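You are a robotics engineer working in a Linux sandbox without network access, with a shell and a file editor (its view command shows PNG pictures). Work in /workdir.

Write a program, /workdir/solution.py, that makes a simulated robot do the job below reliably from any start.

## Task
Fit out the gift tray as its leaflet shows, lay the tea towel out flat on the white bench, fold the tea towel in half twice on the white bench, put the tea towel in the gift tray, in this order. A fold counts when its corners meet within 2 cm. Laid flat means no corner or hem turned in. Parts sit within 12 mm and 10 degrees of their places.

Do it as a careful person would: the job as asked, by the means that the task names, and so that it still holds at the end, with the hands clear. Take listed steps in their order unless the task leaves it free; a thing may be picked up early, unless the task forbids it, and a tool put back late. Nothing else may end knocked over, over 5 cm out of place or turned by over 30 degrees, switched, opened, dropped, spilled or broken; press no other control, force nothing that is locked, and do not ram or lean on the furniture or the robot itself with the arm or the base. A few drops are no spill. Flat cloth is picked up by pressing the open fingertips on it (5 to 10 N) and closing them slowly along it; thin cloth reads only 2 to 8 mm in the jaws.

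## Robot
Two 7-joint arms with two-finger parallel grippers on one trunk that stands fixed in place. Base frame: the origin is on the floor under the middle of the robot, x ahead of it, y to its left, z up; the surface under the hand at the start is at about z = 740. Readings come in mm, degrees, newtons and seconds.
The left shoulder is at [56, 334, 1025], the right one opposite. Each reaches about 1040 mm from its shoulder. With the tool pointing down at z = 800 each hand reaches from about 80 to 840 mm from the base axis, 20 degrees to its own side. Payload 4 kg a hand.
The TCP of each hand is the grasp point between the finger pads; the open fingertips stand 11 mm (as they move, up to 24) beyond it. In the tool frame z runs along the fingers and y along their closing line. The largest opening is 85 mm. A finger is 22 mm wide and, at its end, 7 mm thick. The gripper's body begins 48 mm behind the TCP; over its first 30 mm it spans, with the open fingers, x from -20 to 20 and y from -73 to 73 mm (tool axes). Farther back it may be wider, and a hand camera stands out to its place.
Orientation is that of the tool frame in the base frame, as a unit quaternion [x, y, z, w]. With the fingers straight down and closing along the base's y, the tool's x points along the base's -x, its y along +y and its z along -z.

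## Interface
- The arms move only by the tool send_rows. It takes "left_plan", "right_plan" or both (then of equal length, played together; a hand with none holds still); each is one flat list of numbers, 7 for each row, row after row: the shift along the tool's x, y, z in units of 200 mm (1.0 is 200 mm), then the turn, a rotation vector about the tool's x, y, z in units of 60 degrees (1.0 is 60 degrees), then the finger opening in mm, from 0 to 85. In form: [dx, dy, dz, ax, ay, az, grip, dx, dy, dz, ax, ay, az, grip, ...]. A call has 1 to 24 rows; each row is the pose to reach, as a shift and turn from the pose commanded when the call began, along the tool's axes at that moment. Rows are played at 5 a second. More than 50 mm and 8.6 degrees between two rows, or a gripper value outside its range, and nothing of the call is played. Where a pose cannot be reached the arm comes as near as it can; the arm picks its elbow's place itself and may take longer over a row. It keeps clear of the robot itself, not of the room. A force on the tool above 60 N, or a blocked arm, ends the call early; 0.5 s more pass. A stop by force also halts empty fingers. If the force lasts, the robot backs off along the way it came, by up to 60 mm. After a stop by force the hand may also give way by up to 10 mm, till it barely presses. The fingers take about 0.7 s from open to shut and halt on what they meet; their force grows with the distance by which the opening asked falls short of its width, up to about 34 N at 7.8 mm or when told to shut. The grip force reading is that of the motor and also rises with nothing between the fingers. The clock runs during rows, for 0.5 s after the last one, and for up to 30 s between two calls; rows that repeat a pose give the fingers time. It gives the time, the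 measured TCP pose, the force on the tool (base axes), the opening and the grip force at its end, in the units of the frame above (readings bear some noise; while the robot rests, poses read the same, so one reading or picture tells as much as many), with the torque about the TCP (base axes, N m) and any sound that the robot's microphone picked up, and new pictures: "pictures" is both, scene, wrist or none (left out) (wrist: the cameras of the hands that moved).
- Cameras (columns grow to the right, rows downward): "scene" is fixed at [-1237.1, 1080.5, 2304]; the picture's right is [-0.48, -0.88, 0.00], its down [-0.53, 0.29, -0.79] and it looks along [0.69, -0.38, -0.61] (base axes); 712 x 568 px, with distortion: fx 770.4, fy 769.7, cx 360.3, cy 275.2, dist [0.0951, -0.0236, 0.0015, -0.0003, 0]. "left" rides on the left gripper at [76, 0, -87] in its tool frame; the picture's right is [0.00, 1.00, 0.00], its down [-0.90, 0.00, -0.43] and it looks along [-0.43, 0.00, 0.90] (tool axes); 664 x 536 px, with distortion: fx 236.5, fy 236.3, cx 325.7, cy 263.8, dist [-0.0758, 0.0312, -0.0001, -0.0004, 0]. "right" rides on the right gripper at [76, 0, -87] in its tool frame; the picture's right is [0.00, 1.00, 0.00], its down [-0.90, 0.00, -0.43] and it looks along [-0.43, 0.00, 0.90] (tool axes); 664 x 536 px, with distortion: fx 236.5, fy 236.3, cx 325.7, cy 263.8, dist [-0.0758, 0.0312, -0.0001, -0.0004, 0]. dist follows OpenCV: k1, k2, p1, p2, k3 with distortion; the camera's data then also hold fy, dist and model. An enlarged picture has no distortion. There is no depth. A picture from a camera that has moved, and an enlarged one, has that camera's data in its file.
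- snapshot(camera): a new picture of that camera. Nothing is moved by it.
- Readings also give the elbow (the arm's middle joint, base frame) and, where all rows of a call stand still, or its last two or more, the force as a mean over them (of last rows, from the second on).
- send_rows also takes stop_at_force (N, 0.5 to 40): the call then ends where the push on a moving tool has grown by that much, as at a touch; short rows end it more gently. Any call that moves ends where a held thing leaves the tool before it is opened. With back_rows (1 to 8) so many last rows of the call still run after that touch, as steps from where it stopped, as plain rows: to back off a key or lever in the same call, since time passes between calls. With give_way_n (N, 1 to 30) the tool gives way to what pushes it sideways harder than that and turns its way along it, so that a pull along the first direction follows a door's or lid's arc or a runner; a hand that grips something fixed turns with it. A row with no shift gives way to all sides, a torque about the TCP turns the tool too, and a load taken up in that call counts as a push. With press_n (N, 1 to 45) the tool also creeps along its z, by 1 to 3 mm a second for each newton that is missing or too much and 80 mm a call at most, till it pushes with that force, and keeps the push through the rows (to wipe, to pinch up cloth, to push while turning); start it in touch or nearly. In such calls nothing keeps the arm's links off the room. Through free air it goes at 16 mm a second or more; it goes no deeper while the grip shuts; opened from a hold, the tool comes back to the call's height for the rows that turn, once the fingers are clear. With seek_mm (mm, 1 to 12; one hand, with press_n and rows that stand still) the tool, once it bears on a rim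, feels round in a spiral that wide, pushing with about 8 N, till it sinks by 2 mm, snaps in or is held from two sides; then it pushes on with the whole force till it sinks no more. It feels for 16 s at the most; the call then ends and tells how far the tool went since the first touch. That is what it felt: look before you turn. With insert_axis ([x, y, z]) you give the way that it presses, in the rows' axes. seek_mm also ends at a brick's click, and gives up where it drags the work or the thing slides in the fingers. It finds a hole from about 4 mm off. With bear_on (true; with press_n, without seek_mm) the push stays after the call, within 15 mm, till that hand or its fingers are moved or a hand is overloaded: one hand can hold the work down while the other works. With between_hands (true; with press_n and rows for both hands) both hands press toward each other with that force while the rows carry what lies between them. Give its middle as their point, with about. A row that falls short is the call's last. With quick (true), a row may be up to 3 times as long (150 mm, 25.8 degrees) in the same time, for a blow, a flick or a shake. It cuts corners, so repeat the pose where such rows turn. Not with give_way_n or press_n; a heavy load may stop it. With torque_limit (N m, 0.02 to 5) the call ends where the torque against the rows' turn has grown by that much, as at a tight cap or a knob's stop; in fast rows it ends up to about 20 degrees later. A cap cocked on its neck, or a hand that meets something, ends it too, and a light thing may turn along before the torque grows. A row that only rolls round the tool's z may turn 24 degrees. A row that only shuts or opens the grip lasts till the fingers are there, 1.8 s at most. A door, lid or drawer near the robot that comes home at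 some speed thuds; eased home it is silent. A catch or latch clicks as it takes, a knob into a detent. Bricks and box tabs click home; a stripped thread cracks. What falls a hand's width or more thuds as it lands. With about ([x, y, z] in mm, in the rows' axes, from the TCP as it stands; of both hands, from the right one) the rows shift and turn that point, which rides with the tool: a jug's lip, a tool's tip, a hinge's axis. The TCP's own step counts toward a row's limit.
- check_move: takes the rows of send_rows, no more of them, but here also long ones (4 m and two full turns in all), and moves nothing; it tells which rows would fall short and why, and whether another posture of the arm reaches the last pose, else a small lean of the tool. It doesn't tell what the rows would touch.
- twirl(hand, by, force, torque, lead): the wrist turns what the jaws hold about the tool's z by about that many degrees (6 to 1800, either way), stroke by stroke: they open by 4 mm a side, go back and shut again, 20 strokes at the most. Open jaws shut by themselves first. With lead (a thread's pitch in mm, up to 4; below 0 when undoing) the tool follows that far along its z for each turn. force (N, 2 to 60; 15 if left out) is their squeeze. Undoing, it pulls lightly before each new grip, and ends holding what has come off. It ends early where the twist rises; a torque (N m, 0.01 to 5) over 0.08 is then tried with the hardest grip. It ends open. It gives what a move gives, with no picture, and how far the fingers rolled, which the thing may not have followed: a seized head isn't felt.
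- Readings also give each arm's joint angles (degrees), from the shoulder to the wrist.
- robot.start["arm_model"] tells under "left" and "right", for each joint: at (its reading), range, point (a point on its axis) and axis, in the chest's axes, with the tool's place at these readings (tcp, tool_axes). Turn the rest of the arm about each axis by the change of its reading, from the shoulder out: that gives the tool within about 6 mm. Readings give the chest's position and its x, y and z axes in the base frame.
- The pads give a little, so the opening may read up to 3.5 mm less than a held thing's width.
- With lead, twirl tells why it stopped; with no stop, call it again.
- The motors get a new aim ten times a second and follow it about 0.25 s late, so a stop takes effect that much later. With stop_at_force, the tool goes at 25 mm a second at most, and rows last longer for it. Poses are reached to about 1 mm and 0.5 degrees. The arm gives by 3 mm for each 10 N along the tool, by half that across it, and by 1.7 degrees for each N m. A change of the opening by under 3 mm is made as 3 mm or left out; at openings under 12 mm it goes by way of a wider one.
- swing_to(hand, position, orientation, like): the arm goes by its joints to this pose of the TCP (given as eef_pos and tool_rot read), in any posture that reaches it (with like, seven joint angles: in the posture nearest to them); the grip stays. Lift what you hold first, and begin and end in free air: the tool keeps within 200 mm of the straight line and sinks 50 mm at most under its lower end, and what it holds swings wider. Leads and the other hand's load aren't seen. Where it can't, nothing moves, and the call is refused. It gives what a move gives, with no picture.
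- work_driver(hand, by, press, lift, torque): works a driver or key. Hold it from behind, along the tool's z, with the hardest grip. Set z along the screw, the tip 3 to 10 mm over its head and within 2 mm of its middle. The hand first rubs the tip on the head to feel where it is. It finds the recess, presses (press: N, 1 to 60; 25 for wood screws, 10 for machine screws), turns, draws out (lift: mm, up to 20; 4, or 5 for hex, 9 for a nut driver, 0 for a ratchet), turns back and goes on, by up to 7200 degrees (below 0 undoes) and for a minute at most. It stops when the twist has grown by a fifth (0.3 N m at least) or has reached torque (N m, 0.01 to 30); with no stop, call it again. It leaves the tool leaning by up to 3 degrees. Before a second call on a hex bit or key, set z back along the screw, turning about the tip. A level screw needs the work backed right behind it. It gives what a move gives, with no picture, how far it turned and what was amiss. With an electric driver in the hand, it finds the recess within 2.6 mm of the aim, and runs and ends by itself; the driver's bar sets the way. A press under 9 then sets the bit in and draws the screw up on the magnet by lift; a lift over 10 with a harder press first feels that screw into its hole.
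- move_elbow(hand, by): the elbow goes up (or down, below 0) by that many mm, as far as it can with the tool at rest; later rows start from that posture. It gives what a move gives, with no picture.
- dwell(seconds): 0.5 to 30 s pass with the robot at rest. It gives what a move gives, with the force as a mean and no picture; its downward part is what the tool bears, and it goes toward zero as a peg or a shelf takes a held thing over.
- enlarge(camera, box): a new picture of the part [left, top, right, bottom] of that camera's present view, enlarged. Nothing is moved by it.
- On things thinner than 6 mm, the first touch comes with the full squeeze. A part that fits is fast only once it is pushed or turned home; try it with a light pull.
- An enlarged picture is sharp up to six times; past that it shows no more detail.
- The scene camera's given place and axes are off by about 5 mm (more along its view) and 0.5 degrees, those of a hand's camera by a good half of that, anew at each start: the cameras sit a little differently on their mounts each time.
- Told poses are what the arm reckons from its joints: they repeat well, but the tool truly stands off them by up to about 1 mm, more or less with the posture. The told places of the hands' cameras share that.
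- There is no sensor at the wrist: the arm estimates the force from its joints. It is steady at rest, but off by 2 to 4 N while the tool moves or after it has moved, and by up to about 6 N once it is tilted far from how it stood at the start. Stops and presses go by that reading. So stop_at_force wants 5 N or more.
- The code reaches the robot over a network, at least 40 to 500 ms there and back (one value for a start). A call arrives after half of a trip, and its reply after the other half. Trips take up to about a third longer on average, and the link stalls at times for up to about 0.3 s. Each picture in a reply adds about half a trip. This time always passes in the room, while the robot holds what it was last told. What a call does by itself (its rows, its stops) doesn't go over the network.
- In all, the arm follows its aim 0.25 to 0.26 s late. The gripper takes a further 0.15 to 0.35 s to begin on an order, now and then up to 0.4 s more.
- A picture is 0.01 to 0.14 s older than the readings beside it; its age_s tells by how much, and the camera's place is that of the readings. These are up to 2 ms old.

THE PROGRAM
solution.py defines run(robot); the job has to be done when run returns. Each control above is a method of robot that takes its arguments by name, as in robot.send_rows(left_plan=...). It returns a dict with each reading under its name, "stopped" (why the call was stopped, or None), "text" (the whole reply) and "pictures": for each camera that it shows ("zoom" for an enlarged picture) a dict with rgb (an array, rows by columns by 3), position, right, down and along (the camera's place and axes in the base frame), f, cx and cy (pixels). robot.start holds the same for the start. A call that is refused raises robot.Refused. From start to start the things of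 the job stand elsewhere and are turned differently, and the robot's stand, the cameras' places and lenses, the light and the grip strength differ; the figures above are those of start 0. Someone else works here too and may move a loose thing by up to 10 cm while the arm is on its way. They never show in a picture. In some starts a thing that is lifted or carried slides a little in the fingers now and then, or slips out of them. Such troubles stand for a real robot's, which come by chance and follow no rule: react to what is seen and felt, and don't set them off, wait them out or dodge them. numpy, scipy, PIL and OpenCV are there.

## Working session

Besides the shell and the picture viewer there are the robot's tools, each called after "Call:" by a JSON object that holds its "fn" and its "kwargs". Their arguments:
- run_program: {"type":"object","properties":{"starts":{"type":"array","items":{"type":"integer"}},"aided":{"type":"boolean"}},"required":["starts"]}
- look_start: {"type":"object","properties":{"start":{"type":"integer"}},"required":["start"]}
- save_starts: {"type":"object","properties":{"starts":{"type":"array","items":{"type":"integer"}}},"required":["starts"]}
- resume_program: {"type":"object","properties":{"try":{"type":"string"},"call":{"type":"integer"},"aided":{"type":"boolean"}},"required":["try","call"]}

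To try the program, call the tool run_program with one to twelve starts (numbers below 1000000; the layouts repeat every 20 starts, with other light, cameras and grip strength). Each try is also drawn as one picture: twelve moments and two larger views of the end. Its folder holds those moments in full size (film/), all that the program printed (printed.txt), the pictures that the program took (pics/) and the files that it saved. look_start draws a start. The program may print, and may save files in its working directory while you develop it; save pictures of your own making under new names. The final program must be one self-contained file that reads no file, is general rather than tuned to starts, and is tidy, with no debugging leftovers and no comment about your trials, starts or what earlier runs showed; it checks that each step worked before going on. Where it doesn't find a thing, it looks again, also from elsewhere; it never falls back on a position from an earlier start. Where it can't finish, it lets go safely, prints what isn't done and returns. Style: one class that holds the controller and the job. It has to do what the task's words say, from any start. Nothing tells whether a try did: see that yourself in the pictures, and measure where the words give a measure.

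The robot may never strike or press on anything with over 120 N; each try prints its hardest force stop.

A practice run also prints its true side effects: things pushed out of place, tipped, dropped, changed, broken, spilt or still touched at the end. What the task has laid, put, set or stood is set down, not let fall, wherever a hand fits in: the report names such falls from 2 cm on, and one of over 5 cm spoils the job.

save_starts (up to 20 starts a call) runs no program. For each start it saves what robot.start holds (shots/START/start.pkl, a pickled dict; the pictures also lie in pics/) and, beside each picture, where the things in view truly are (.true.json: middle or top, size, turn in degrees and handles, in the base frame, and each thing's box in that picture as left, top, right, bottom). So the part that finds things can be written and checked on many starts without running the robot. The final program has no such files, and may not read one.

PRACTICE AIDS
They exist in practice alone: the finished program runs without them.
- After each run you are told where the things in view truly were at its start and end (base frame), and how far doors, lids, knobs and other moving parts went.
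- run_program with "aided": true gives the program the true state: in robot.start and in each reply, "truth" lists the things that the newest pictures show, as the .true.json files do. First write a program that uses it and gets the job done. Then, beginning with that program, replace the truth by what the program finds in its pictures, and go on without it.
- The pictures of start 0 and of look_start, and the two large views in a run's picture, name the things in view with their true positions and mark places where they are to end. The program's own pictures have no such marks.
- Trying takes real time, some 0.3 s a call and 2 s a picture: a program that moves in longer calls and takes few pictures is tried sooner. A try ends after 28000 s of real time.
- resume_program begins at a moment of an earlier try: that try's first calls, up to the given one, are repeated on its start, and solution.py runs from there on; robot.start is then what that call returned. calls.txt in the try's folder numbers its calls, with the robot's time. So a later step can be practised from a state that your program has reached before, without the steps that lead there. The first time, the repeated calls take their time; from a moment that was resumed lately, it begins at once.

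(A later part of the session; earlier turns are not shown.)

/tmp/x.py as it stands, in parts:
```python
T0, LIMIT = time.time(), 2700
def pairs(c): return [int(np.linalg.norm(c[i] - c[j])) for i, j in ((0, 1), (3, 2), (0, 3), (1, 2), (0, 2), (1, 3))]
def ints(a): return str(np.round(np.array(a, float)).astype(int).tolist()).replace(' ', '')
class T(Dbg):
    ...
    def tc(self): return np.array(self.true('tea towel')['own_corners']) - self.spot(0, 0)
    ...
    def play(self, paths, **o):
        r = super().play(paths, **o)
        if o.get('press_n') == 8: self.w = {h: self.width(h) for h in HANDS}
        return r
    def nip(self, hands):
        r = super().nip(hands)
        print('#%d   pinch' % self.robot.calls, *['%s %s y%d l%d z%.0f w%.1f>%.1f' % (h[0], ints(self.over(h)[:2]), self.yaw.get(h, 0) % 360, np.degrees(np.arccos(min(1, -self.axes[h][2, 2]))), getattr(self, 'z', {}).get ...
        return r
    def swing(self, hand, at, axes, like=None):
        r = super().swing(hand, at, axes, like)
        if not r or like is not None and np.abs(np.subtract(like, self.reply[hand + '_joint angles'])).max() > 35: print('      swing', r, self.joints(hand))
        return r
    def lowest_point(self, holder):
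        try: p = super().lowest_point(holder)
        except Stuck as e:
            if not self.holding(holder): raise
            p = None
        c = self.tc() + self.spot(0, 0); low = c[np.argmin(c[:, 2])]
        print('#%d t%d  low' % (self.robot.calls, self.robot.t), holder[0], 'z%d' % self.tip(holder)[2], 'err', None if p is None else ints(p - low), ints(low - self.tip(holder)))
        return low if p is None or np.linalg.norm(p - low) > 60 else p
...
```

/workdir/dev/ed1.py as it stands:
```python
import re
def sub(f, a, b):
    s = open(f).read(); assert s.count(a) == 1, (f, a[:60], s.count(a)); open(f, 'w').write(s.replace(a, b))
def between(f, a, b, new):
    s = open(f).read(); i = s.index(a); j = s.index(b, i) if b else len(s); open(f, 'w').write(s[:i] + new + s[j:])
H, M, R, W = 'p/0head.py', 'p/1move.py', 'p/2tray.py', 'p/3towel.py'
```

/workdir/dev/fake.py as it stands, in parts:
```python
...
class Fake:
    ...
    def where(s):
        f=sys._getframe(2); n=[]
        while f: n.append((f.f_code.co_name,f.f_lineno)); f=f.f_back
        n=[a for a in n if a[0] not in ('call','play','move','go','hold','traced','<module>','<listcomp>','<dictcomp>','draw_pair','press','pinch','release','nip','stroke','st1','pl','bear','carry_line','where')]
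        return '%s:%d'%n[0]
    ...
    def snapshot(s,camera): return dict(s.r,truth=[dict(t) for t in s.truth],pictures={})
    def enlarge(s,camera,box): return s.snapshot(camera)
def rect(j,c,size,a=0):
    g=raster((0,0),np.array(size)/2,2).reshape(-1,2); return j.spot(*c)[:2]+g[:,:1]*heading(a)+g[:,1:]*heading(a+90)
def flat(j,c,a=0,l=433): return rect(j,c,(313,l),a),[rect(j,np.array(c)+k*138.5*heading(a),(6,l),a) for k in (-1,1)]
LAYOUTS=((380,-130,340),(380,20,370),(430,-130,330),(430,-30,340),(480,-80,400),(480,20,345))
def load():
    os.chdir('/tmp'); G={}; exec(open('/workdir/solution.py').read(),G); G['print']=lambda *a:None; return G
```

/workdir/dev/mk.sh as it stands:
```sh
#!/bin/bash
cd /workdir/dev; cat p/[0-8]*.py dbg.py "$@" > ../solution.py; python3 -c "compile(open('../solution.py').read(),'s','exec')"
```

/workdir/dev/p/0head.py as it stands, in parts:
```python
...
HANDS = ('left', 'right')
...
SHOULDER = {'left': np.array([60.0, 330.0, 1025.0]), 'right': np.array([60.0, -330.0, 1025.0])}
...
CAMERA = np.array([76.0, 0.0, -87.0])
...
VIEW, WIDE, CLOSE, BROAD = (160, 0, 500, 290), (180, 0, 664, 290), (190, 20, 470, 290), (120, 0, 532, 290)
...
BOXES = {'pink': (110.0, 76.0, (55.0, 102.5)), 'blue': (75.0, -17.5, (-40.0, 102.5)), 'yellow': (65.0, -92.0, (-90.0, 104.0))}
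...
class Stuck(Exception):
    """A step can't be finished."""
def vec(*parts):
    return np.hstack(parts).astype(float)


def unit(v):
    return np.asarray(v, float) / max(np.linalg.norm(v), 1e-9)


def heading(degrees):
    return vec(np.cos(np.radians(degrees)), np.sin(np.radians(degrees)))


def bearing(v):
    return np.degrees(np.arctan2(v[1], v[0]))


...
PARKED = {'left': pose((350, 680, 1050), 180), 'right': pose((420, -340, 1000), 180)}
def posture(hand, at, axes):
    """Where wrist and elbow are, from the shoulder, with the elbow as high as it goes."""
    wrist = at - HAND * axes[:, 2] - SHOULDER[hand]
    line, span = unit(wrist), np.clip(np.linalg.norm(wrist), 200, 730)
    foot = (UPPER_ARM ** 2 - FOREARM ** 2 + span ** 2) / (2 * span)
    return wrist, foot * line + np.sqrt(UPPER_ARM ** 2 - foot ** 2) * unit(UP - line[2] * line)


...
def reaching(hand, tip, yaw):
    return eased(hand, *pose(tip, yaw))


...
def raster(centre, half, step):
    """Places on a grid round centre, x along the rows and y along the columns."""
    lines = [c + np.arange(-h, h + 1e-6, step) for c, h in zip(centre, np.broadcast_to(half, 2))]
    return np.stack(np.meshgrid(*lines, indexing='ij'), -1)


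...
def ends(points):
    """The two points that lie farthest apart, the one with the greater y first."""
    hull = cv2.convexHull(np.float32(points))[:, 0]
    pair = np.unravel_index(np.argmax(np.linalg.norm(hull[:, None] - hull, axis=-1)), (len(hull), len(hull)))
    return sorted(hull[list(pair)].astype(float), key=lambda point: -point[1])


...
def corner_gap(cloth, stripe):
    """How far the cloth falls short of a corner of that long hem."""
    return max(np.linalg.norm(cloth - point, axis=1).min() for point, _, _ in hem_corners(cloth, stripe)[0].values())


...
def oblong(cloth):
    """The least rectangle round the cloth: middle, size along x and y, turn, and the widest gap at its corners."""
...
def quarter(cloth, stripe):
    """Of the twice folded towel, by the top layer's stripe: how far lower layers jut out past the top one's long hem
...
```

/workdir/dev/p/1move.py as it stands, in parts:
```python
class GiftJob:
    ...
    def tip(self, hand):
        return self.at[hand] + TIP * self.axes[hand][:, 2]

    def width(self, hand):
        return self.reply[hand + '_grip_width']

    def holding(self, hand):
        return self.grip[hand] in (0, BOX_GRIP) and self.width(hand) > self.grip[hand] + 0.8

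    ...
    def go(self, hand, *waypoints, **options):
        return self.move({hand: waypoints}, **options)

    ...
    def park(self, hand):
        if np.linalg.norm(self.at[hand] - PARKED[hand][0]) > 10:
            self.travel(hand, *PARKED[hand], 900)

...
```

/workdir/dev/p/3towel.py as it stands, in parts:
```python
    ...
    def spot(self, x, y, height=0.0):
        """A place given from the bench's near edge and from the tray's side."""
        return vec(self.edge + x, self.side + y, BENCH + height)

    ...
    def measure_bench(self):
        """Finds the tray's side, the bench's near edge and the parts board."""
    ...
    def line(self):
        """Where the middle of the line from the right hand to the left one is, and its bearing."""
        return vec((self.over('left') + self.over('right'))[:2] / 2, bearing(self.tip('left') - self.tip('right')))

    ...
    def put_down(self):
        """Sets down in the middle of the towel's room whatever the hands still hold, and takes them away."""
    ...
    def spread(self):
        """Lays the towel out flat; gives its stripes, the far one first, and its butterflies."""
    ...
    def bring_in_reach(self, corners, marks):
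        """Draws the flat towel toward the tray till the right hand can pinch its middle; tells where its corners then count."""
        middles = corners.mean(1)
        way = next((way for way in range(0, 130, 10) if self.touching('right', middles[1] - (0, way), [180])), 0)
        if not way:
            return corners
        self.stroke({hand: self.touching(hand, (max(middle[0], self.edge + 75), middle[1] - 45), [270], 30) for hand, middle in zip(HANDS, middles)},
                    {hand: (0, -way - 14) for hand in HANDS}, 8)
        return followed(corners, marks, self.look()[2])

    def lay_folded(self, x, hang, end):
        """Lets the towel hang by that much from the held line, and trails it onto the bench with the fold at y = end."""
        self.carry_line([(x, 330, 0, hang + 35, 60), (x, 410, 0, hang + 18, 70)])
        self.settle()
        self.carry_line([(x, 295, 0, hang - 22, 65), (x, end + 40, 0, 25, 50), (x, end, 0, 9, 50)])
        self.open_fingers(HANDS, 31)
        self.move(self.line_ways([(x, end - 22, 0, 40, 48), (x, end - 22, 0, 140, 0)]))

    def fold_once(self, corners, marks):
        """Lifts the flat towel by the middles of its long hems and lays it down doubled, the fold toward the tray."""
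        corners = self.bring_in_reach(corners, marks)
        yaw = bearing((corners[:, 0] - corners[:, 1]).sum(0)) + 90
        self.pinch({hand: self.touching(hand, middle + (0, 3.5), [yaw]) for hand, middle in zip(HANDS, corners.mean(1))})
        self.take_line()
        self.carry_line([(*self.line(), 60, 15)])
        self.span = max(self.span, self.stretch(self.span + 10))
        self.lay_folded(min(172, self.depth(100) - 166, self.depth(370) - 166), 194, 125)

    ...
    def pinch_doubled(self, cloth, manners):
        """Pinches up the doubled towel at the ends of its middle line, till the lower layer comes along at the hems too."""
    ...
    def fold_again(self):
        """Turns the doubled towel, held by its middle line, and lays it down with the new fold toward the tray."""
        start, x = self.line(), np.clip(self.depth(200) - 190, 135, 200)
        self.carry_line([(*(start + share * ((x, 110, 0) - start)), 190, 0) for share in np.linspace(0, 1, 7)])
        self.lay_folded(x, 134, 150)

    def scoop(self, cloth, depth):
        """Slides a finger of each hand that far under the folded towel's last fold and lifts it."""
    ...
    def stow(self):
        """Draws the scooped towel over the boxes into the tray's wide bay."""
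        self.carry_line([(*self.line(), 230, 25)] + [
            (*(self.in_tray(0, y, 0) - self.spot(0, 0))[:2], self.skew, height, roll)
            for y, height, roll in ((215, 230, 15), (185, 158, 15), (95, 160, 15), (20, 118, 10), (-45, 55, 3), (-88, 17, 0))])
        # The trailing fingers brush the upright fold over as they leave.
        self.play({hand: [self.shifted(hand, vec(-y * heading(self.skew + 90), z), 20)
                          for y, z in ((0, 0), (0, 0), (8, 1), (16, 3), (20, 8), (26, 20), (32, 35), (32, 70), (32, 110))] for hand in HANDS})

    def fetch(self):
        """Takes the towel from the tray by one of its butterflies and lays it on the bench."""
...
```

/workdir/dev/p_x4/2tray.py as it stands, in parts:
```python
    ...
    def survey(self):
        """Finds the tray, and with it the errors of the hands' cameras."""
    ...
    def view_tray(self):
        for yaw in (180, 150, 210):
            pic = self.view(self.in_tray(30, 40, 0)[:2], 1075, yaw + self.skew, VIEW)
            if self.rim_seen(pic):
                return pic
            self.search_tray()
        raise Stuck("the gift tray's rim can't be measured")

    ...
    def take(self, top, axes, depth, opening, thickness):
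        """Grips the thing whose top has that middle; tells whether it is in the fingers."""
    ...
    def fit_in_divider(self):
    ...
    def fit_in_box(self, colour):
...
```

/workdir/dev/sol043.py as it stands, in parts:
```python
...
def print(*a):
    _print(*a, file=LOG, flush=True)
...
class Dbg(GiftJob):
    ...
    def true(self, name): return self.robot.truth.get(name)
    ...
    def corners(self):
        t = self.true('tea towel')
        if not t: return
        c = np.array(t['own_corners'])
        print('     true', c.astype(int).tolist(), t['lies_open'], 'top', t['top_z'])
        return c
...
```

```bash
cd /workdir/dev; sed -i 's/def nip(self, hands):/def nip(self, hands, force=8):/; s/r = super().nip(hands)/r = super().nip(hands, force)/; s/if o.get(.press_n.) == 8: self.w/if o.get("press_n", 0) > 6: self.w/' fbase.py
cat >> fbase.py <<'EOF'
    def mend(self, cloth, hem, narrow):
        print('      MEND x%d gap %d' % (hem[:, 0].mean() - self.edge, corner_gap(cloth, hem))); super().mend(cloth, hem, narrow)
EOF
cat > g4.py <<'EOF'
LIMIT = 3500
class X(T):
    def folded(self, size):
        cloth, stripes, marks = self.look(); cloth = cloth[cloth[:, 1] > self.side + 24]
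        if np.abs(oblong(cloth)[1] - size).max() > 45: raise Stuck('far from folded')
        return cloth, stripes, marks
    def snap(self, tag, *hands):
        for h in hands: self.robot.tag = tag; self.robot.snapshot(camera=h)
    def offs(self, order, n=2):
        c = self.tc(); return ' '.join(ints(c[a, :n] - c[b, :n]) for a, b in order)
    def worst(self, order):
        c = self.tc(); return max(np.linalg.norm(c[a] - c[b]) for a, b in order)
    def settle(self):
        super().settle()
        if sys._getframe(1).f_code.co_name == 'lay_folded':
            self.snap('hang', 'left'); print('      hang', self.offs(self.one, 3), '|', self.offs(self.two, 3), 'z', ints(self.tc()[:, 2]))
    def drawn_in(self, hem, turn):
        r = super().drawn_in(hem, turn); c = self.tc(); w = [np.linalg.norm(c[a] - c[b]) for a, b in self.two]; both = w[1] < w[0] + 22 and w[1] < 292
        self.trials += 1
        print('#%d TRIAL' % self.robot.calls, self.manner, 'seen %d' % r, 'upper %d lower %d' % tuple(w), 'BOTH' if both else 'ONE', 'w%.1f' % self.width('left'), self.offs(self.one), 'hem', ints(hem), 'turn %.1f' % turn)
        return 50 * (both and self.trials >= self.least)
    def manners(self):
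        self.trials, self.least = 0, self.rng.choice((1, 2))
        for _ in range(5):
            self.manner = (*((11.5, 18), (20, 18), (13, 0))[self.rng.integers(3)], int(self.rng.choice((48, 68))), int(self.rng.choice((7, 15))))
            yield self.manner
    def report(self, tag, cloth, stripes):
        print(tag, 't%d' % self.robot.t, pairs(self.tc()), 'halves', self.offs(self.one), 'sides', self.offs(self.two), 'size', ints(oblong(cloth)[1]), 'quarter', ints(quarter(cloth, stripes[0])))
    def cycle(self):
        hems, marks = self.spread(); corners = np.array([ends(hem) for hem in hems]); c = self.tc()
        k = [[np.argmin(np.linalg.norm(c[:, :2] + self.spot(0, 0)[:2] - p, axis=1)) for p in row] for row in corners]   # [far, near][left, right]
        one = self.one = [(k[0][1], k[0][0]), (k[1][1], k[1][0])]; two = self.two = [(k[1][0], k[0][0]), (k[1][1], k[0][1])]
        print('FLAT t%d foot' % self.robot.t, self.foot * (100, 1), self.true('tea towel')['lies_open'], 'middle err', ints([corners[i].mean(0) - self.spot(0, 0)[:2] - c[k[i], :2].mean(0) for i in (0, 1)]))
        self.fold_once(corners, marks)
        cloth = self.folded((313, 216))[0]
        print('FOLD1 t%d' % self.robot.t, ints(oblong(cloth)[1]), 'true lower-upper', self.offs(one))
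        if self.worst(one) > 48: raise Stuck('fold 1 bad')
        self.pinch_doubled(cloth, self.manners())
        self.fold_again(); cloth, stripes, _ = self.folded((216, 156)); self.report('FOLD2', cloth, stripes)
        depth = int(self.rng.choice((35, 47)))
        if self.worst(one + two) > 16:
            self.scoop(cloth, depth); self.lay_folded(np.clip(self.depth(200) - 190, 135, 200), 163 - depth, 135 + depth)
            cloth, stripes, _ = self.folded((216, 156)); self.report('RELAID %d' % depth, cloth, stripes)
        self.view_tray()
        self.scoop(cloth, depth); self.snap('scoop', 'left', 'right'); print('SCOOP', depth, 'w %.1f %.1f' % (self.width('left'), self.width('right')), self.offs(one, 3), '|', self.offs(two, 3))
        self.stow(); self.park('right'); self.view_tray()
        print('STOWED t%d' % self.robot.t, pairs(self.tc()), 'halves', self.offs(one), 'sides', self.offs(two), ints(self.tc() + self.spot(0, 0) - vec(self.tray, 744)), self.true('tea towel')['top_z'])
        self.robot.tag = 'stowed'; self.robot.enlarge(camera='left', box=list(CLOSE))
        if time.time() - T0 > LIMIT - 600: raise SystemExit
        self.fetch()
def run(robot):
    j = X(robot); j.rng = np.random.default_rng(int(j.at['left'][0] * 10))
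    j.survey()
    try:
        j.fit_in_divider()
        for colour in BOXES: print('BOX', colour, j.fit_in_box(colour))
    except Stuck as e: print('TRAY STUCK', e)
    j.measure_bench(); print('END bench t%d' % j.robot.t, int(j.edge), int(j.side), j.board)
    try:
        while True:
            try: j.cycle()
            except Stuck as e:
                j.note(e); j.put_down()
                if 'on the bench' in str(e):
                    try: j.fetch()
                    except Stuck as e: j.note(e); j.put_down()
            except Exception:
                import traceback; j.note(traceback.format_exc()[-600:]); j.put_down()
    except SystemExit: pass
EOF
cat fbase.py g4.py > /tmp/x.py; ./mk.sh /tmp/x.py
cat > t53.py <<'EOF'
from fake import *
import itertools
G=load()
def marks(j,c,n=5): return [j.spot(c[0]+dx,c[1]+dy)[:2] for dx in (-80,0,80) for dy in (160,80,0,-80,-160)[:n]]
for n,((tx,ty,depth),keep) in enumerate(itertools.product(LAYOUTS+((380,-130,400),(380,-30,400),(430,-30,318),(380,20,340)),HANDS[:1])):
    r=Fake(); j=G['X'](r); j.rng=np.random.default_rng(0)
    j.tray=vec(tx,ty); j.edge,j.side,j.board,j.foot=tx-199,ty+135,470,vec(0,depth)
    for h in HANDS: j.swing(h,*PARKED[h])
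    r.truth=[dict(name='tea towel',centre=[0,0,0],own_corners=[[530,260,1040],[500,0,1200],[560,0,1100],[530,0,1350]],lies_open=.3,top_z=0,tilt=0,yaw=0)]; j.robot.take(dict(truth=r.truth))
    ap=(299,370) if keep=='right' else (299,205)
    tri=np.array([(70,35),(70,535),ap]); pts=raster((200,300),(200,290),2).reshape(-1,2); pts=pts[[cv2.pointPolygonTest(np.float32(tri),tuple(map(float,p)),False)>0 for p in pts[:]]]
    k=vec(70,35) if keep=='right' else vec(70,535); d=unit(k-ap); nn=heading(bearing(d)+90); nn*=-np.sign(nn[0])
    st=np.array([ap+d*s+nn*(18+w) for s in range(0,400,2) for w in (-3,0,3)])
    O=j.spot(0,0)[:2]; X=min(depth-160,184)
    def half(l,far=True):
        c,s=flat(j,(X,245)); s[far]=rect(j,(X+(138.5 if far else -138.5),245),(6,l)); return c,s
    q=[(rect(j,(200,260),(150,150)),[]),(pts+O,[st+O]),flat(j,(160,240),l=405),half(400),half(415),half(400,False),flat(j,(X,245))]
    x1=min(172,depth-166); x2=np.clip(depth-190,135,200); stage=[0]
    def look(hand='left',leaflet=False):
        if hand=='left' and not j.holding('right'): j.park('right')
        j.go(hand,(*reaching(hand,j.spot(159,225-70*(hand=='right'),330-40*(hand=='right')),180),85)); 
        f=sys._getframe(1); who=f.f_code.co_name
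        if who=='bring_in_reach': return None,None,marks(j,(X,245+j.drag))
        if who=='folded':
            stage[0]+=1
            if stage[0]>1: return rect(j,(x2,215),(216,156)),[rect(j,(x2,275),(216,6))],[]
            return rect(j,(x1,220),(313,220)),[rect(j,(x1+k*138,210),(6,226)) for k in (-1,1)],marks(j,(x1,90),2)
        return (*(q.pop(0) if len(q)>1 else q[0]),marks(j,(X,245)))
    j.look=look; j.measure_bench=lambda:0; j.view_tray=lambda:0; j.survey=lambda:0; j.fetch=lambda:0
    def picture(hand,box=None): return dict(position=j.at[hand]+j.axes[hand]@CAMERA)
    j.picture=picture; G['tints']=lambda *a:np.zeros((3,3,3))
    di=[0,50]; j.drawn_in=lambda *a:di.pop(0); j.worst=lambda o:20
    def ht(pic,place,way,lm):
        h='left' if way>0 else 'right'; z=j.tip(h)[2]-(380 if h=='left' else 470); return vec(place,z) if z<1077 else None
    G['hanging_tip']=ht
    def note(e): print('NOTE',e)
    j.note=note
    j.lowest_point=lambda h:G['GiftJob'].lowest_point(j,h)
    st0=j.stroke
    def st1(p,d,force=5): j.drag=list(d.values())[0][1]; st0(p,d,force)
    j.stroke=st1
    gaps={}; ups={}; play=j.play
    def pl(paths,**o):
        if len(paths)==2:
            for (a,A,_),(b,B,_) in zip(paths['left'],paths['right']):
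                s=np.linspace(100,310,8)[:,None]; g=np.linalg.norm((a-s*A[:,2])[:,None]-(b-s*B[:,2]),axis=-1).min(); w=r.where()
                if g<165: gaps[w]=int(min(gaps.get(w,999),g))
                U=SHOULDER['left']+np.linspace(0,1,20)[:,None]*posture('left',a,A)[1]; g=np.linalg.norm(U[:,None]-(b-np.linspace(60,310,14)[:,None]*B[:,2]),axis=-1).min()
                if g<125: ups[w]=int(min(ups.get(w,999),g))
        return play(paths,**o)
    j.play=pl
    try: j.cycle()
    except G['Stuck'] as e: print('STUCK',e)
    print(tx,ty,depth,keep,int(r.r['t']),len(q),*[(k,v) for k,v in r.bad.items() if 'lowest' not in k[0] and 'look' not in k[0]],gaps,'UP',ups)
EOF
python3 t53.py 2>&1 | cut -c1-420
```

```text
380 -130 340 left 408 1 (('stow:1297', 'l'), (20, 54, [467, -249, 890])) {'stow:1293': 151, 'stow:1297': 151} UP {'fold_once:1241': 106, 'fold_once:1243': 122}
380 20 370 left 437 1 {} UP {'bring_in_reach:1225': 97, 'fold_once:1241': 85, 'fold_once:1243': 94, 'stretch:1023': 101, 'lay_folded:1231': 70, 'lay_folded:1233': 111, 'lay_folded:1235': 64, 'fold_again:1274': 62}
430 -130 330 left 407 1 (('stow:1297', 'l'), (21, 51, [516, -248, 890])) {'stow:1293': 155, 'stow:1297': 155} UP {'fold_once:1241': 124}
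STUCK the tea towel lies out of reach
430 -30 340 left 277 1 {} UP {}
480 -80 400 left 410 1 (('stow:1297', 'l'), (16, 46, [566, -198, 890])) {'stow:1293': 153, 'stow:1297': 153} UP {'fold_once:1241': 110, 'fold_again:1274': 81, 'lay_folded:1231': 90, 'lay_folded:1235': 89}
480 20 345 left 438 1 {} UP {'fold_once:1241': 96, 'fold_once:1243': 105, 'stretch:1023': 108, 'lay_folded:1231': 61, 'lay_folded:1235': 59, 'fold_again:1274': 52}
380 -130 400 left 408 1 (('stow:1297', 'l'), (20, 54, [467, -249, 890])) {'stow:1293': 151, 'stow:1297': 151} UP {'fold_once:1241': 91, 'fold_once:1243': 113}
STUCK the tea towel lies out of reach
380 -30 400 left 277 1 {} UP {}
STUCK the tea towel lies out of reach
430 -30 318 left 276 1 {} UP {}
380 20 340 left 438 1 {} UP {'bring_in_reach:1225': 98, 'fold_once:1241': 100, 'fold_once:1243': 104, 'stretch:1023': 109, 'lay_folded:1231': 67, 'lay_folded:1233': 119, 'lay_folded:1235': 57, 'fold_again:1274': 59}
```

```bash
cd /workdir/dev; cat > /tmp/e.py <<'EOF'
import sys; sys.path.insert(0,'/workdir/dev')
from ed1 import *
sub(W, "middles[1] - (0, way), [180])), 0)", "middles[1] - (0, way - 8), [180])), 0)")
sub(W, "(x, end - 22, 0, 140, 0)]", "(x, end - 22, 0, 140, 25)]")
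sub(W, "((x, 110, 0) - start)), 190, 0) for", "((x, 110, 0) - start)), 190, 25 * share) for")
sub(W, "[(*self.line(), 60, 15)]", "[(*self.line(), 60, 22)]")
sub(W, "(32, 70), (32, 110))", "(32, 65), (25, 95))")
EOF
python3 /tmp/e.py; ./mk.sh /tmp/x.py; python3 t53.py 2>&1 | cut -c1-420
```

```text
380 -130 340 left 406 1 {'stow:1293': 151, 'stow:1297': 151} UP {'fold_once:1241': 106, 'fold_once:1243': 124}
380 20 370 left 436 1 {} UP {'bring_in_reach:1225': 97, 'fold_once:1241': 85, 'fold_once:1243': 98, 'lay_folded:1231': 102, 'lay_folded:1233': 111}
430 -130 330 left 405 1 {'stow:1293': 155, 'stow:1297': 155} UP {'fold_once:1241': 124}
430 -30 340 left 430 1 {} UP {'bring_in_reach:1225': 119, 'fold_once:1241': 117, 'fold_once:1243': 124}
480 -80 400 left 408 1 {'stow:1293': 153, 'stow:1297': 153} UP {'fold_once:1241': 110}
480 20 345 left 436 1 {} UP {'fold_once:1241': 121, 'fold_again:1274': 122, 'lay_folded:1231': 123}
380 -130 400 left 406 1 {'stow:1293': 151, 'stow:1297': 151} UP {'fold_once:1241': 91, 'fold_once:1243': 120}
380 -30 400 left 431 1 {} UP {'bring_in_reach:1225': 98, 'fold_once:1241': 81, 'fold_once:1243': 95, 'lay_folded:1231': 109, 'lay_folded:1233': 119}
430 -30 318 left 430 1 {} UP {'bring_in_reach:1225': 100, 'fold_once:1241': 105, 'fold_once:1243': 112}
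380 20 340 left 436 1 {} UP {'bring_in_reach:1225': 98, 'fold_once:1241': 99, 'fold_once:1243': 106, 'lay_folded:1231': 113, 'lay_folded:1233': 119}
```

Call:
{"fn": "run_program", "kwargs": {"starts": [80,81,82,83,85,86,89,90,92,95,96,97], "aided": true}}

```text
start 80: the program ran to its end; ended at 1386 s after 598 calls; force stops 0; side effects: none; picture: runs/053_start80/film.png
truly, at the start (base frame, mm): purple card divider middle [435.0, 565.0, 767.0], turned -90.0 degrees; pink notelet box middle [294.0, 671.0, 767.0], turned 38.0 degrees; blue seal box middle [546.0, 678.0, 767.0], turned -105.0 degrees; yellow peg box middle [435.0, 655.0, 767.0], turned 71.0 degrees; tea towel middle [421.0, 298.0, 757.0], its own corners [[379.0, 374.0, 741.0], [311.0, 245.0, 741.0], [547.0, 250.0, 741.0], [455.0, 422.0, 741.0]], 27% lying open; white bench top [630.0, 230.0, 740.0], turned -90.0 degrees; gift tray top [430.0, -112.0, 744.0], turned -90.0 degrees; gift set leaflet middle [752.0, 215.0, 873.0], turned -77.0 degrees; gift tray middle [430.0, -80.0, 755.0], turned -90.0 degrees; gift parts board middle [435.0, 610.0, 748.0], turned -90.0 degrees
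truly, at the end (base frame, mm): purple card divider middle [462.0, 67.0, 742.0], turned -110.0 degrees; pink notelet box middle [294.0, 671.0, 767.0], turned 38.0 degrees; blue seal box middle [546.0, 678.0, 767.0], turned -105.0 degrees; yellow peg box middle [435.0, 655.0, 767.0], turned 71.0 degrees; tea towel middle [433.0, 274.0, 747.0], its own corners [[538.0, 328.0, 752.0], [537.0, 333.0, 752.0], [526.0, 366.0, 741.0], [490.0, 329.0, 754.0]], 27% lying open; white bench top [630.0, 230.0, 740.0], turned -90.0 degrees; gift set leaflet middle [752.0, 215.0, 873.0], turned -77.0 degrees; gift tray middle [432.0, -88.0, 755.0], turned -92.0 degrees; gift parts board middle [435.0, 610.0, 748.0], turned -90.0 degrees

start 81: the program ran to its end; ended at 1248 s after 532 calls; force stops 0; side effects: gt towel is still touched; picture: runs/053_start81/film.png
truly, at the start (base frame, mm): purple card divider middle [385.0, 515.0, 767.0], turned -90.0 degrees; pink notelet box middle [224.0, 636.0, 766.0], turned 0.0 degrees; blue seal box middle [555.0, 630.0, 766.0], turned -89.0 degrees; yellow peg box middle [328.0, 617.0, 767.0], turned 101.0 degrees; tea towel middle [463.0, 239.0, 758.0], its own corners [[431.0, 316.0, 741.0], [356.0, 193.0, 741.0], [577.0, 201.0, 764.0], [492.0, 347.0, 741.0]], 26% lying open; white bench top [580.0, 180.0, 740.0], turned -90.0 degrees; gift tray top [380.0, -162.0, 744.0], turned -90.0 degrees; gift tray middle [380.0, -130.0, 755.0], turned -90.0 degrees; gift set leaflet middle [674.0, 243.0, 873.0], turned -102.0 degrees; gift parts board middle [385.0, 560.0, 748.0], turned -90.0 degrees
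truly, at the end (base frame, mm): purple card divider middle [381.0, -61.0, 765.0], turned -90.0 degrees; pink notelet box middle [458.0, -29.0, 765.0], turned -90.0 degrees; blue seal box middle [364.0, -27.0, 765.0], turned -90.0 degrees; yellow peg box middle [289.0, -27.0, 765.0], turned 90.0 degrees; tea towel middle [554.0, 264.0, 1027.0], its own corners [[538.0, 529.0, 1081.0], [556.0, 173.0, 870.0], [546.0, 3.0, 1075.0], [514.0, 255.0, 1017.0]], 17% lying open; white bench top [580.0, 180.0, 740.0], turned -90.0 degrees; gift tray top [380.0, -163.0, 744.0], turned -90.0 degrees; gift set leaflet middle [674.0, 243.0, 873.0], turned -102.0 degrees; gift parts board middle [385.0, 560.0, 748.0], turned -90.0 degrees; gift tray middle [381.0, -132.0, 755.0], turned -90.0 degrees

start 82: the program ran to its end; ended at 1429 s after 593 calls; force stops 0; side effects: gt towel is still touched; picture: runs/053_start82/film.png
truly, at the start (base frame, mm): purple card divider middle [387.0, 601.0, 767.0], turned -92.0 degrees; pink notelet box middle [252.0, 705.0, 767.0], turned -6.0 degrees; blue seal box middle [545.0, 705.0, 767.0], turned 108.0 degrees; yellow peg box middle [338.0, 694.0, 767.0], turned -23.0 degrees; tea towel middle [399.0, 358.0, 757.0], its own corners [[361.0, 432.0, 741.0], [284.0, 304.0, 741.0], [514.0, 323.0, 741.0], [405.0, 467.0, 741.0]], 27% lying open; white bench top [580.0, 280.0, 740.0], turned -90.0 degrees; gift tray top [380.0, -62.0, 744.0], turned -90.0 degrees; gift tray middle [380.0, -30.0, 755.0], turned -90.0 degrees; gift parts board middle [389.0, 646.0, 748.0], turned -92.0 degrees; gift set leaflet middle [657.0, 279.0, 873.0], turned -89.0 degrees
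truly, at the end (base frame, mm): purple card divider middle [380.0, 39.0, 765.0], turned -90.0 degrees; pink notelet box middle [456.0, 73.0, 765.0], turned -90.0 degrees; blue seal box middle [363.0, 72.0, 765.0], turned 90.0 degrees; yellow peg box middle [288.0, 73.0, 765.0], turned -90.0 degrees; tea towel middle [375.0, 522.0, 845.0], its own corners [[503.0, 508.0, 816.0], [476.0, 541.0, 797.0], [479.0, 513.0, 796.0], [477.0, 515.0, 770.0]], 10% lying open; white bench top [580.0, 280.0, 740.0], turned -90.0 degrees; gift parts board middle [389.0, 646.0, 748.0], turned -92.0 degrees; gift set leaflet middle [657.0, 279.0, 873.0], turned -89.0 degrees

start 83: the program ran to its end; ended at 1336 s after 565 calls; force stops 0; side effects: none; picture: runs/053_start83/film.png
truly, at the start (base frame, mm): purple card divider middle [390.0, 654.0, 767.0], turned -90.0 degrees; pink notelet box middle [251.0, 717.0, 767.0], turned -72.0 degrees; blue seal box middle [549.0, 777.0, 766.0], turned 9.0 degrees; yellow peg box middle [454.0, 711.0, 767.0], turned -50.0 degrees; tea towel middle [476.0, 426.0, 760.0], its own corners [[461.0, 511.0, 741.0], [356.0, 417.0, 741.0], [590.0, 391.0, 754.0], [512.0, 546.0, 756.0]], 27% lying open; white bench top [580.0, 330.0, 740.0], turned -90.0 degrees; gift tray top [380.0, -12.0, 744.0], turned -90.0 degrees; gift tray middle [380.0, 20.0, 755.0], turned -90.0 degrees; gift set leaflet middle [683.0, 383.0, 873.0], turned -98.0 degrees; gift parts board middle [389.0, 699.0, 748.0], turned -90.0 degrees
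truly, at the end (base frame, mm): purple card divider middle [378.0, 89.0, 765.0], turned -89.0 degrees; pink notelet box middle [453.0, 122.0, 765.0], turned -89.0 degrees; blue seal box middle [555.0, 780.0, 766.0], turned 10.0 degrees; yellow peg box middle [454.0, 710.0, 767.0], turned -50.0 degrees; tea towel middle [370.0, -11.0, 748.0], its own corners [[472.0, 25.0, 755.0], [502.0, 24.0, 745.0], [482.0, 86.0, 745.0], [440.0, 78.0, 754.0]], 31% lying open; white bench top [580.0, 330.0, 740.0], turned -90.0 degrees; gift tray top [378.0, -13.0, 744.0], turned -89.0 degrees; gift tray middle [378.0, 19.0, 755.0], turned -89.0 degrees

start 85: the program ran to its end; ended at 1450 s after 603 calls; force stops 0; side effects: gt towel is still touched; picture: runs/053_start85/film.png
truly, at the start (base frame, mm): purple card divider middle [486.0, 558.0, 767.0], turned -89.0 degrees; pink notelet box middle [344.0, 643.0, 767.0], turned -121.0 degrees; blue seal box middle [580.0, 651.0, 767.0], turned -179.0 degrees; yellow peg box middle [497.0, 635.0, 767.0], turned -89.0 degrees; tea towel middle [596.0, 299.0, 759.0], its own corners [[564.0, 374.0, 741.0], [488.0, 252.0, 741.0], [711.0, 248.0, 745.0], [645.0, 415.0, 741.0]], 26% lying open; white bench top [680.0, 230.0, 740.0], turned -90.0 degrees; gift tray top [480.0, -112.0, 744.0], turned -90.0 degrees; gift tray middle [480.0, -80.0, 755.0], turned -90.0 degrees; gift parts board middle [485.0, 603.0, 748.0], turned -89.0 degrees; gift set leaflet middle [805.0, 221.0, 873.0], turned -99.0 degrees
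truly, at the end (base frame, mm): purple card divider middle [480.0, -9.0, 765.0], turned -91.0 degrees; pink notelet box middle [558.0, 25.0, 765.0], turned -91.0 degrees; blue seal box middle [465.0, 26.0, 765.0], turned -91.0 degrees; yellow peg box middle [389.0, 26.0, 765.0], turned -91.0 degrees; tea towel middle [434.0, 316.0, 992.0], its own corners [[471.0, 124.0, 1109.0], [462.0, 474.0, 1072.0], [402.0, 529.0, 846.0], [445.0, 110.0, 849.0]], 15% lying open; white bench top [680.0, 230.0, 740.0], turned -90.0 degrees; gift tray top [479.0, -111.0, 744.0], turned -91.0 degrees; gift parts board middle [485.0, 603.0, 748.0], turned -89.0 degrees; gift tray middle [480.0, -79.0, 755.0], turned -91.0 degrees

start 86: the program ran to its end; ended at 1388 s after 541 calls; force stops 0; side effects: gt towel is still touched; picture: runs/053_start86/film.png
truly, at the start (base frame, mm): purple card divider middle [385.0, 515.0, 767.0], turned -90.0 degrees; pink notelet box middle [256.0, 636.0, 766.0], turned 66.0 degrees; blue seal box middle [500.0, 592.0, 767.0], turned -90.0 degrees; yellow peg box middle [397.0, 592.0, 767.0], turned -90.0 degrees; tea towel middle [479.0, 262.0, 760.0], its own corners [[459.0, 340.0, 741.0], [364.0, 233.0, 741.0], [579.0, 193.0, 757.0], [516.0, 361.0, 741.0]], 24% lying open; white bench top [580.0, 180.0, 740.0], turned -90.0 degrees; gift tray top [380.0, -162.0, 744.0], turned -90.0 degrees; gift tray middle [380.0, -130.0, 755.0], turned -90.0 degrees; gift set leaflet middle [681.0, 163.0, 873.0], turned -74.0 degrees
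truly, at the end (base frame, mm): purple card divider middle [385.0, -60.0, 765.0], turned -90.0 degrees; pink notelet box middle [461.0, -28.0, 765.0], turned 90.0 degrees; blue seal box middle [369.0, -27.0, 765.0], turned -90.0 degrees; yellow peg box middle [294.0, -26.0, 765.0], turned -89.0 degrees; tea towel middle [379.0, 213.0, 743.0], its own corners [[532.0, 10.0, 744.0], [539.0, 407.0, 749.0], [235.0, 416.0, 741.0], [224.0, 39.0, 741.0]], 87% lying open; white bench top [580.0, 180.0, 740.0], turned -90.0 degrees; gift tray top [385.0, -162.0, 744.0], turned -90.0 degrees; gift parts board middle [385.0, 560.0, 748.0], turned -90.0 degrees; gift tray middle [385.0, -130.0, 755.0], turned -90.0 degrees; gift set leaflet middle [681.0, 163.0, 873.0], turned -74.0 degrees

start 89: the program ran to its end; ended at 1295 s after 525 calls; force stops 0; side effects: gt towel is still touched; picture: runs/053_start89/film.png
truly, at the start (base frame, mm): purple card divider middle [387.0, 651.0, 767.0], turned -92.0 degrees; pink notelet box middle [267.0, 740.0, 767.0], turned 8.0 degrees; blue seal box middle [505.0, 750.0, 767.0], turned -120.0 degrees; yellow peg box middle [366.0, 705.0, 767.0], turned -166.0 degrees; tea towel middle [412.0, 384.0, 754.0], its own corners [[371.0, 464.0, 741.0], [300.0, 344.0, 741.0], [546.0, 329.0, 741.0], [460.0, 511.0, 745.0]], 31% lying open; white bench top [580.0, 330.0, 740.0], turned -90.0 degrees; gift tray top [380.0, -12.0, 744.0], turned -90.0 degrees; gift tray middle [380.0, 20.0, 755.0], turned -90.0 degrees; gift parts board middle [388.0, 696.0, 748.0], turned -92.0 degrees
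truly, at the end (base frame, mm): purple card divider middle [380.0, 89.0, 765.0], turned -90.0 degrees; pink notelet box middle [456.0, 124.0, 765.0], turned 90.0 degrees; blue seal box middle [364.0, 123.0, 765.0], turned -90.0 degrees; yellow peg box middle [289.0, 124.0, 765.0], turned -90.0 degrees; tea towel middle [333.0, 406.0, 991.0], its own corners [[311.0, 202.0, 845.0], [328.0, 618.0, 855.0], [363.0, 594.0, 1091.0], [374.0, 233.0, 1099.0]], 16% lying open; white bench top [580.0, 330.0, 740.0], turned -90.0 degrees; gift tray top [379.0, -13.0, 744.0], turned -90.0 degrees; gift parts board middle [389.0, 696.0, 748.0], turned -91.0 degrees; gift tray middle [379.0, 19.0, 755.0], turned -90.0 degrees

start 90: the program ran to its end; ended at 1554 s after 694 calls; force stops 0; side effects: gt towel is still touched; picture: runs/053_start90/film.png
truly, at the start (base frame, mm): purple card divider middle [410.0, 594.0, 767.0], turned -82.0 degrees; pink notelet box middle [257.0, 692.0, 767.0], turned -99.0 degrees; blue seal box middle [546.0, 733.0, 767.0], turned 144.0 degrees; yellow peg box middle [441.0, 702.0, 767.0], turned 73.0 degrees; tea towel middle [506.0, 337.0, 764.0], its own corners [[480.0, 414.0, 741.0], [396.0, 298.0, 741.0], [609.0, 277.0, 808.0], [537.0, 457.0, 754.0]], 23% lying open; white bench top [580.0, 280.0, 740.0], turned -90.0 degrees; gift tray top [380.0, -62.0, 744.0], turned -90.0 degrees; gift tray middle [380.0, -30.0, 755.0], turned -90.0 degrees; gift parts board middle [403.0, 638.0, 748.0], turned -82.0 degrees; gift set leaflet middle [669.0, 287.0, 873.0], turned -78.0 degrees
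truly, at the end (base frame, mm): purple card divider middle [380.0, 37.0, 765.0], turned -89.0 degrees; pink notelet box middle [262.0, 743.0, 761.0], turned -96.0 degrees; blue seal box middle [361.0, 73.0, 765.0], turned 91.0 degrees; yellow peg box middle [284.0, 73.0, 769.0], turned -68.0 degrees; tea towel middle [490.0, 404.0, 1078.0], its own corners [[443.0, 429.0, 944.0], [481.0, 409.0, 1246.0], [430.0, 383.0, 1031.0], [535.0, 469.0, 845.0]], 15% lying open; white bench top [580.0, 280.0, 740.0], turned -90.0 degrees; gift tray top [381.0, -66.0, 744.0], turned -89.0 degrees; gift set leaflet middle [669.0, 287.0, 873.0], turned -78.0 degrees; gift tray middle [381.0, -34.0, 755.0], turned -89.0 degrees

start 92: the program ran to its end; ended at 1399 s after 573 calls; force stops 0; side effects: gt towel is still touched; picture: runs/053_start92/film.png
truly, at the start (base frame, mm): purple card divider middle [423.0, 514.0, 767.0], turned -91.0 degrees; pink notelet box middle [304.0, 635.0, 767.0], turned -45.0 degrees; blue seal box middle [513.0, 581.0, 767.0], turned -169.0 degrees; yellow peg box middle [414.0, 640.0, 766.0], turned 117.0 degrees; tea towel middle [542.0, 261.0, 760.0], its own corners [[508.0, 332.0, 741.0], [424.0, 210.0, 741.0], [653.0, 229.0, 798.0], [583.0, 386.0, 741.0]], 27% lying open; white bench top [630.0, 180.0, 740.0], turned -90.0 degrees; gift tray top [430.0, -162.0, 744.0], turned -90.0 degrees; gift set leaflet middle [712.0, 171.0, 873.0], turned -98.0 degrees; gift tray middle [430.0, -130.0, 755.0], turned -90.0 degrees; gift parts board middle [424.0, 559.0, 748.0], turned -91.0 degrees
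truly, at the end (base frame, mm): purple card divider middle [430.0, -60.0, 765.0], turned -90.0 degrees; pink notelet box middle [507.0, -25.0, 765.0], turned -91.0 degrees; blue seal box middle [414.0, -26.0, 765.0], turned -91.0 degrees; yellow peg box middle [341.0, -32.0, 765.0], turned 91.0 degrees; tea towel middle [421.0, -170.0, 751.0], its own corners [[477.0, -89.0, 751.0], [516.0, -93.0, 753.0], [517.0, -63.0, 745.0], [523.0, -96.0, 745.0]], 25% lying open; white bench top [630.0, 180.0, 740.0], turned -90.0 degrees; gift tray top [430.0, -162.0, 744.0], turned -90.0 degrees; gift tray middle [430.0, -130.0, 755.0], turned -90.0 degrees; gift set leaflet middle [712.0, 171.0, 873.0], turned -98.0 degrees

start 95: the program ran to its end; ended at 1330 s after 541 calls; force stops 0; side effects: gt towel is still touched; picture: runs/053_start95/film.png
truly, at the start (base frame, mm): purple card divider middle [506.0, 668.0, 767.0], turned -90.0 degrees; pink notelet box middle [375.0, 786.0, 767.0], turned 163.0 degrees; blue seal box middle [608.0, 724.0, 767.0], turned -176.0 degrees; yellow peg box middle [518.0, 745.0, 767.0], turned -90.0 degrees; tea towel middle [489.0, 368.0, 759.0], its own corners [[449.0, 442.0, 741.0], [381.0, 313.0, 741.0], [602.0, 341.0, 787.0], [515.0, 497.0, 741.0]], 26% lying open; gift tray top [480.0, -12.0, 744.0], turned -90.0 degrees; gift tray middle [480.0, 20.0, 755.0], turned -90.0 degrees; gift set leaflet middle [689.0, 400.0, 873.0], turned -101.0 degrees; gift parts board middle [506.0, 713.0, 748.0], turned -90.0 degrees
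truly, at the end (base frame, mm): purple card divider middle [480.0, 90.0, 765.0], turned -90.0 degrees; pink notelet box middle [557.0, 123.0, 765.0], turned 89.0 degrees; blue seal box middle [462.0, 124.0, 765.0], turned -89.0 degrees; yellow peg box middle [389.0, 123.0, 765.0], turned -90.0 degrees; tea towel middle [399.0, 405.0, 739.0], its own corners [[272.0, 618.0, 708.0], [269.0, 188.0, 711.0], [557.0, 219.0, 741.0], [549.0, 596.0, 749.0]], 88% lying open; gift tray top [481.0, -12.0, 744.0], turned -90.0 degrees; gift parts board middle [506.0, 713.0, 748.0], turned -90.0 degrees; gift tray middle [481.0, 20.0, 755.0], turned -90.0 degrees; gift set leaflet middle [695.0, 398.0, 873.0], turned -100.0 degrees

start 96: the program ran to its end; ended at 1313 s after 525 calls; force stops 0; side effects: gt towel is still touched; picture: runs/053_start96/film.png
truly, at the start (base frame, mm): purple card divider middle [435.0, 615.0, 767.0], turned -90.0 degrees; pink notelet box middle [276.0, 703.0, 767.0], turned 21.0 degrees; blue seal box middle [567.0, 671.0, 767.0], turned -117.0 degrees; yellow peg box middle [453.0, 716.0, 767.0], turned 135.0 degrees; tea towel middle [518.0, 319.0, 766.0], its own corners [[494.0, 394.0, 741.0], [421.0, 271.0, 741.0], [613.0, 277.0, 836.0], [558.0, 426.0, 741.0]], 23% lying open; gift tray top [430.0, -62.0, 744.0], turned -90.0 degrees; gift tray middle [430.0, -30.0, 755.0], turned -90.0 degrees; gift set leaflet middle [660.0, 361.0, 873.0], turned -91.0 degrees; gift parts board middle [435.0, 660.0, 748.0], turned -90.0 degrees
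truly, at the end (base frame, mm): purple card divider middle [430.0, 39.0, 765.0], turned -90.0 degrees; pink notelet box middle [506.0, 74.0, 765.0], turned 90.0 degrees; blue seal box middle [414.0, 74.0, 765.0], turned -90.0 degrees; yellow peg box middle [337.0, 73.0, 765.0], turned 90.0 degrees; tea towel middle [293.0, 386.0, 748.0], its own corners [[270.0, 168.0, 741.0], [351.0, 532.0, 742.0], [386.0, 582.0, 762.0], [315.0, 302.0, 741.0]], 39% lying open; white bench top [630.0, 280.0, 740.0], turned -90.0 degrees; gift tray top [430.0, -63.0, 744.0], turned -90.0 degrees; gift parts board middle [435.0, 660.0, 748.0], turned -90.0 degrees; gift tray middle [430.0, -31.0, 755.0], turned -90.0 degrees; gift set leaflet middle [695.0, 353.0, 873.0], turned -100.0 degrees

start 97: the program ran to its end; ended at 1291 s after 594 calls; force stops 0; side effects: gt towel is still touched; picture: runs/053_start97/film.png
truly, at the start (base frame, mm): purple card divider middle [453.0, 518.0, 767.0], turned -89.0 degrees; pink notelet box middle [305.0, 628.0, 767.0], turned 0.0 degrees; blue seal box middle [602.0, 574.0, 767.0], turned -113.0 degrees; yellow peg box middle [472.0, 568.0, 767.0], turned 9.0 degrees; tea towel middle [457.0, 187.0, 758.0], its own corners [[418.0, 261.0, 741.0], [351.0, 130.0, 741.0], [570.0, 156.0, 742.0], [472.0, 316.0, 745.0]], 27% lying open; white bench top [630.0, 180.0, 740.0], turned -90.0 degrees; gift tray top [430.0, -162.0, 744.0], turned -90.0 degrees; gift tray middle [430.0, -130.0, 755.0], turned -90.0 degrees; gift set leaflet middle [746.0, 218.0, 873.0], turned -104.0 degrees
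truly, at the end (base frame, mm): purple card divider middle [429.0, -59.0, 765.0], turned -90.0 degrees; pink notelet box middle [505.0, -25.0, 765.0], turned 90.0 degrees; blue seal box middle [394.0, -33.0, 769.0], turned -110.0 degrees; yellow peg box middle [472.0, 569.0, 767.0], turned 10.0 degrees; tea towel middle [345.0, 295.0, 748.0], its own corners [[313.0, 563.0, 747.0], [453.0, 236.0, 753.0], [297.0, 67.0, 752.0], [498.0, 312.0, 741.0]], 46% lying open; white bench top [630.0, 180.0, 740.0], turned -90.0 degrees; gift tray top [430.0, -162.0, 744.0], turned -90.0 degrees; gift parts board middle [452.0, 563.0, 748.0], turned -89.0 degrees; gift tray middle [430.0, -130.0, 755.0], turned -90.0 degrees; gift set leaflet middle [746.0, 218.0, 873.0], turned -104.0 degrees
```

```bash
cd /workdir; for s in 80 83 90 97; do echo == $s; sed -n '1,/^END/p' runs/053_start$s/log.txt | cut -c1-150 | head -70; done
```

```text
== 80
      [div [432  60 760] y-90 t20]
   #29 stopped: in row 19 (left hand): the held thing left the tool
      [div [432  68 757] y-90 t40]
      [div [432  77 742] y-107 t90]
TRAY STUCK the divider wasn't found standing
END bench t129 232 56 484.00000000000006
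== 83
      [div [381  90 849] y-90 t0]
      [div [380  90 797] y-90 t0]
      [div [380  89 791] y-90 t0]
      [div [379  89 788] y-90 t1]
      [div [377  89 772] y-89 t1]
      [tray [377  19 755] y-89 t0]
      [div [378  89 765] y-89 t0]
      [pink [251 719 767] y-69 t0]
   #49 stopped: in row 6 (left hand): the held thing left the tool
      [pink [431 121 845] y-89 t0]
      [pink [432 121 819] y-89 t0]
      [pink [431 121 778] y-89 t0]
      [pink [452 123 779] y-89 t0]
      [pink [453 122 765] y-89 t0]
BOX pink True
      [blue [555 780 766] y10 t12]
   #81 stopped: in row 4 (left hand): the held thing left the tool
   #102 short left [551. 791. 848.] for [574. 781. 839.] [-41.  79.   5.   2.  -1. 108. 115.]
   #103 short left [554. 785. 828.] for [563. 779. 795.] [-40.  81.   8.   2.  -2. 108. 117.]
   #104 short left [552. 784. 858.] for [554. 785. 908.] [-40.  78.  19.   1. -13. 110. 117.]
   #105 short left [550. 783. 870.] for [ 392.  698. 1113.] [-40.  77.  20.   2. -15. 111. 117.]
   #124 short left [560. 766. 846.] for [574. 781. 840.] [-41.  79.   9.   2.  -9. 110.  88.]
   #125 short left [559. 768. 831.] for [563. 779. 796.] [-40.  81.  20.   1. -18. 110.  98.]
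   #126 short left [557. 766. 861.] for [559. 768. 911.] [-40.  78.  31.   1. -29. 112.  98.]
   #127 short left [556. 766. 871.] for [ 392.  698. 1113.] [-40.  77.  32.   2. -30. 112.  98.]
TRAY STUCK the blue box wasn't found
END bench t327 182 155 470.0
== 90
      [div [382  40 845] y-90 t0]
      [div [381  42 798] y-90 t0]
      [div [380  41 786] y-90 t0]
      [div [380  42 768] y-90 t0]
      [div [380  41 765] y-90 t0]
      [pink [258 698 766] y-99 t7]
      [pink [259 706 765] y-98 t6]
      [pink [260 715 765] y-97 t6]
      [pink [261 724 764] y-96 t8]
      [pink [262 734 761] y-96 t0]
      [pink [262 743 761] y-96 t0]
BOX pink False
      [blue [366 140 848] y90 t6]
      [blue [339  72 848] y91 t5]
      [blue [339  71 821] y91 t6]
      [blue [339  72 781] y90 t6]
      [blue [361  75 780] y90 t6]
      [blue [362  77 765] y91 t0]
BOX blue True
      [yellow [286  74 852] y90 t17]
      [yellow [286  76 827] y90 t17]
      [yellow [285  75 786] y90 t17]
      [yellow [285  75 853] y91 t24]
      [yellow [284  81 769] y-68 t90]
   #152 stopped: in row 4 (left hand): the force on the tool changed by as much as was asked
      [yellow [284  76 769] y-5 t90]
      [yellow [284  80 769] y-91 t91]
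      [yellow [284  77 769] y117 t90]
      [yellow [284  75 769] y-68 t90]
BOX yellow False
END bench t388 182 105 444.0
== 97
   #27 stopped: in row 3 (left hand): the force on the tool changed by as much as was asked
      [div [432 -62 844] y-90 t1]
      [div [430 -59 797] y-90 t0]
      [div [430 -60 791] y-90 t0]
      [div [431 -60 783] y-90 t1]
      [div [429 -62 773] y-90 t0]
      [div [429 -60 765] y-90 t0]
      [pink [483 172 847] y89 t1]
      [pink [485 -28 848] y90 t0]
      [pink [485 -27 820] y90 t1]
      [pink [485 -28 779] y90 t0]
      [pink [505 -25 780] y90 t1]
      [pink [505 -25 765] y90 t0]
BOX pink True
      [blue [394 -33 769] y-110 t90]
   #73 stopped: in row 22 (left hand): the held thing left the tool
TRAY STUCK the blue box wasn't found
END bench t194 233 4 486.0
```

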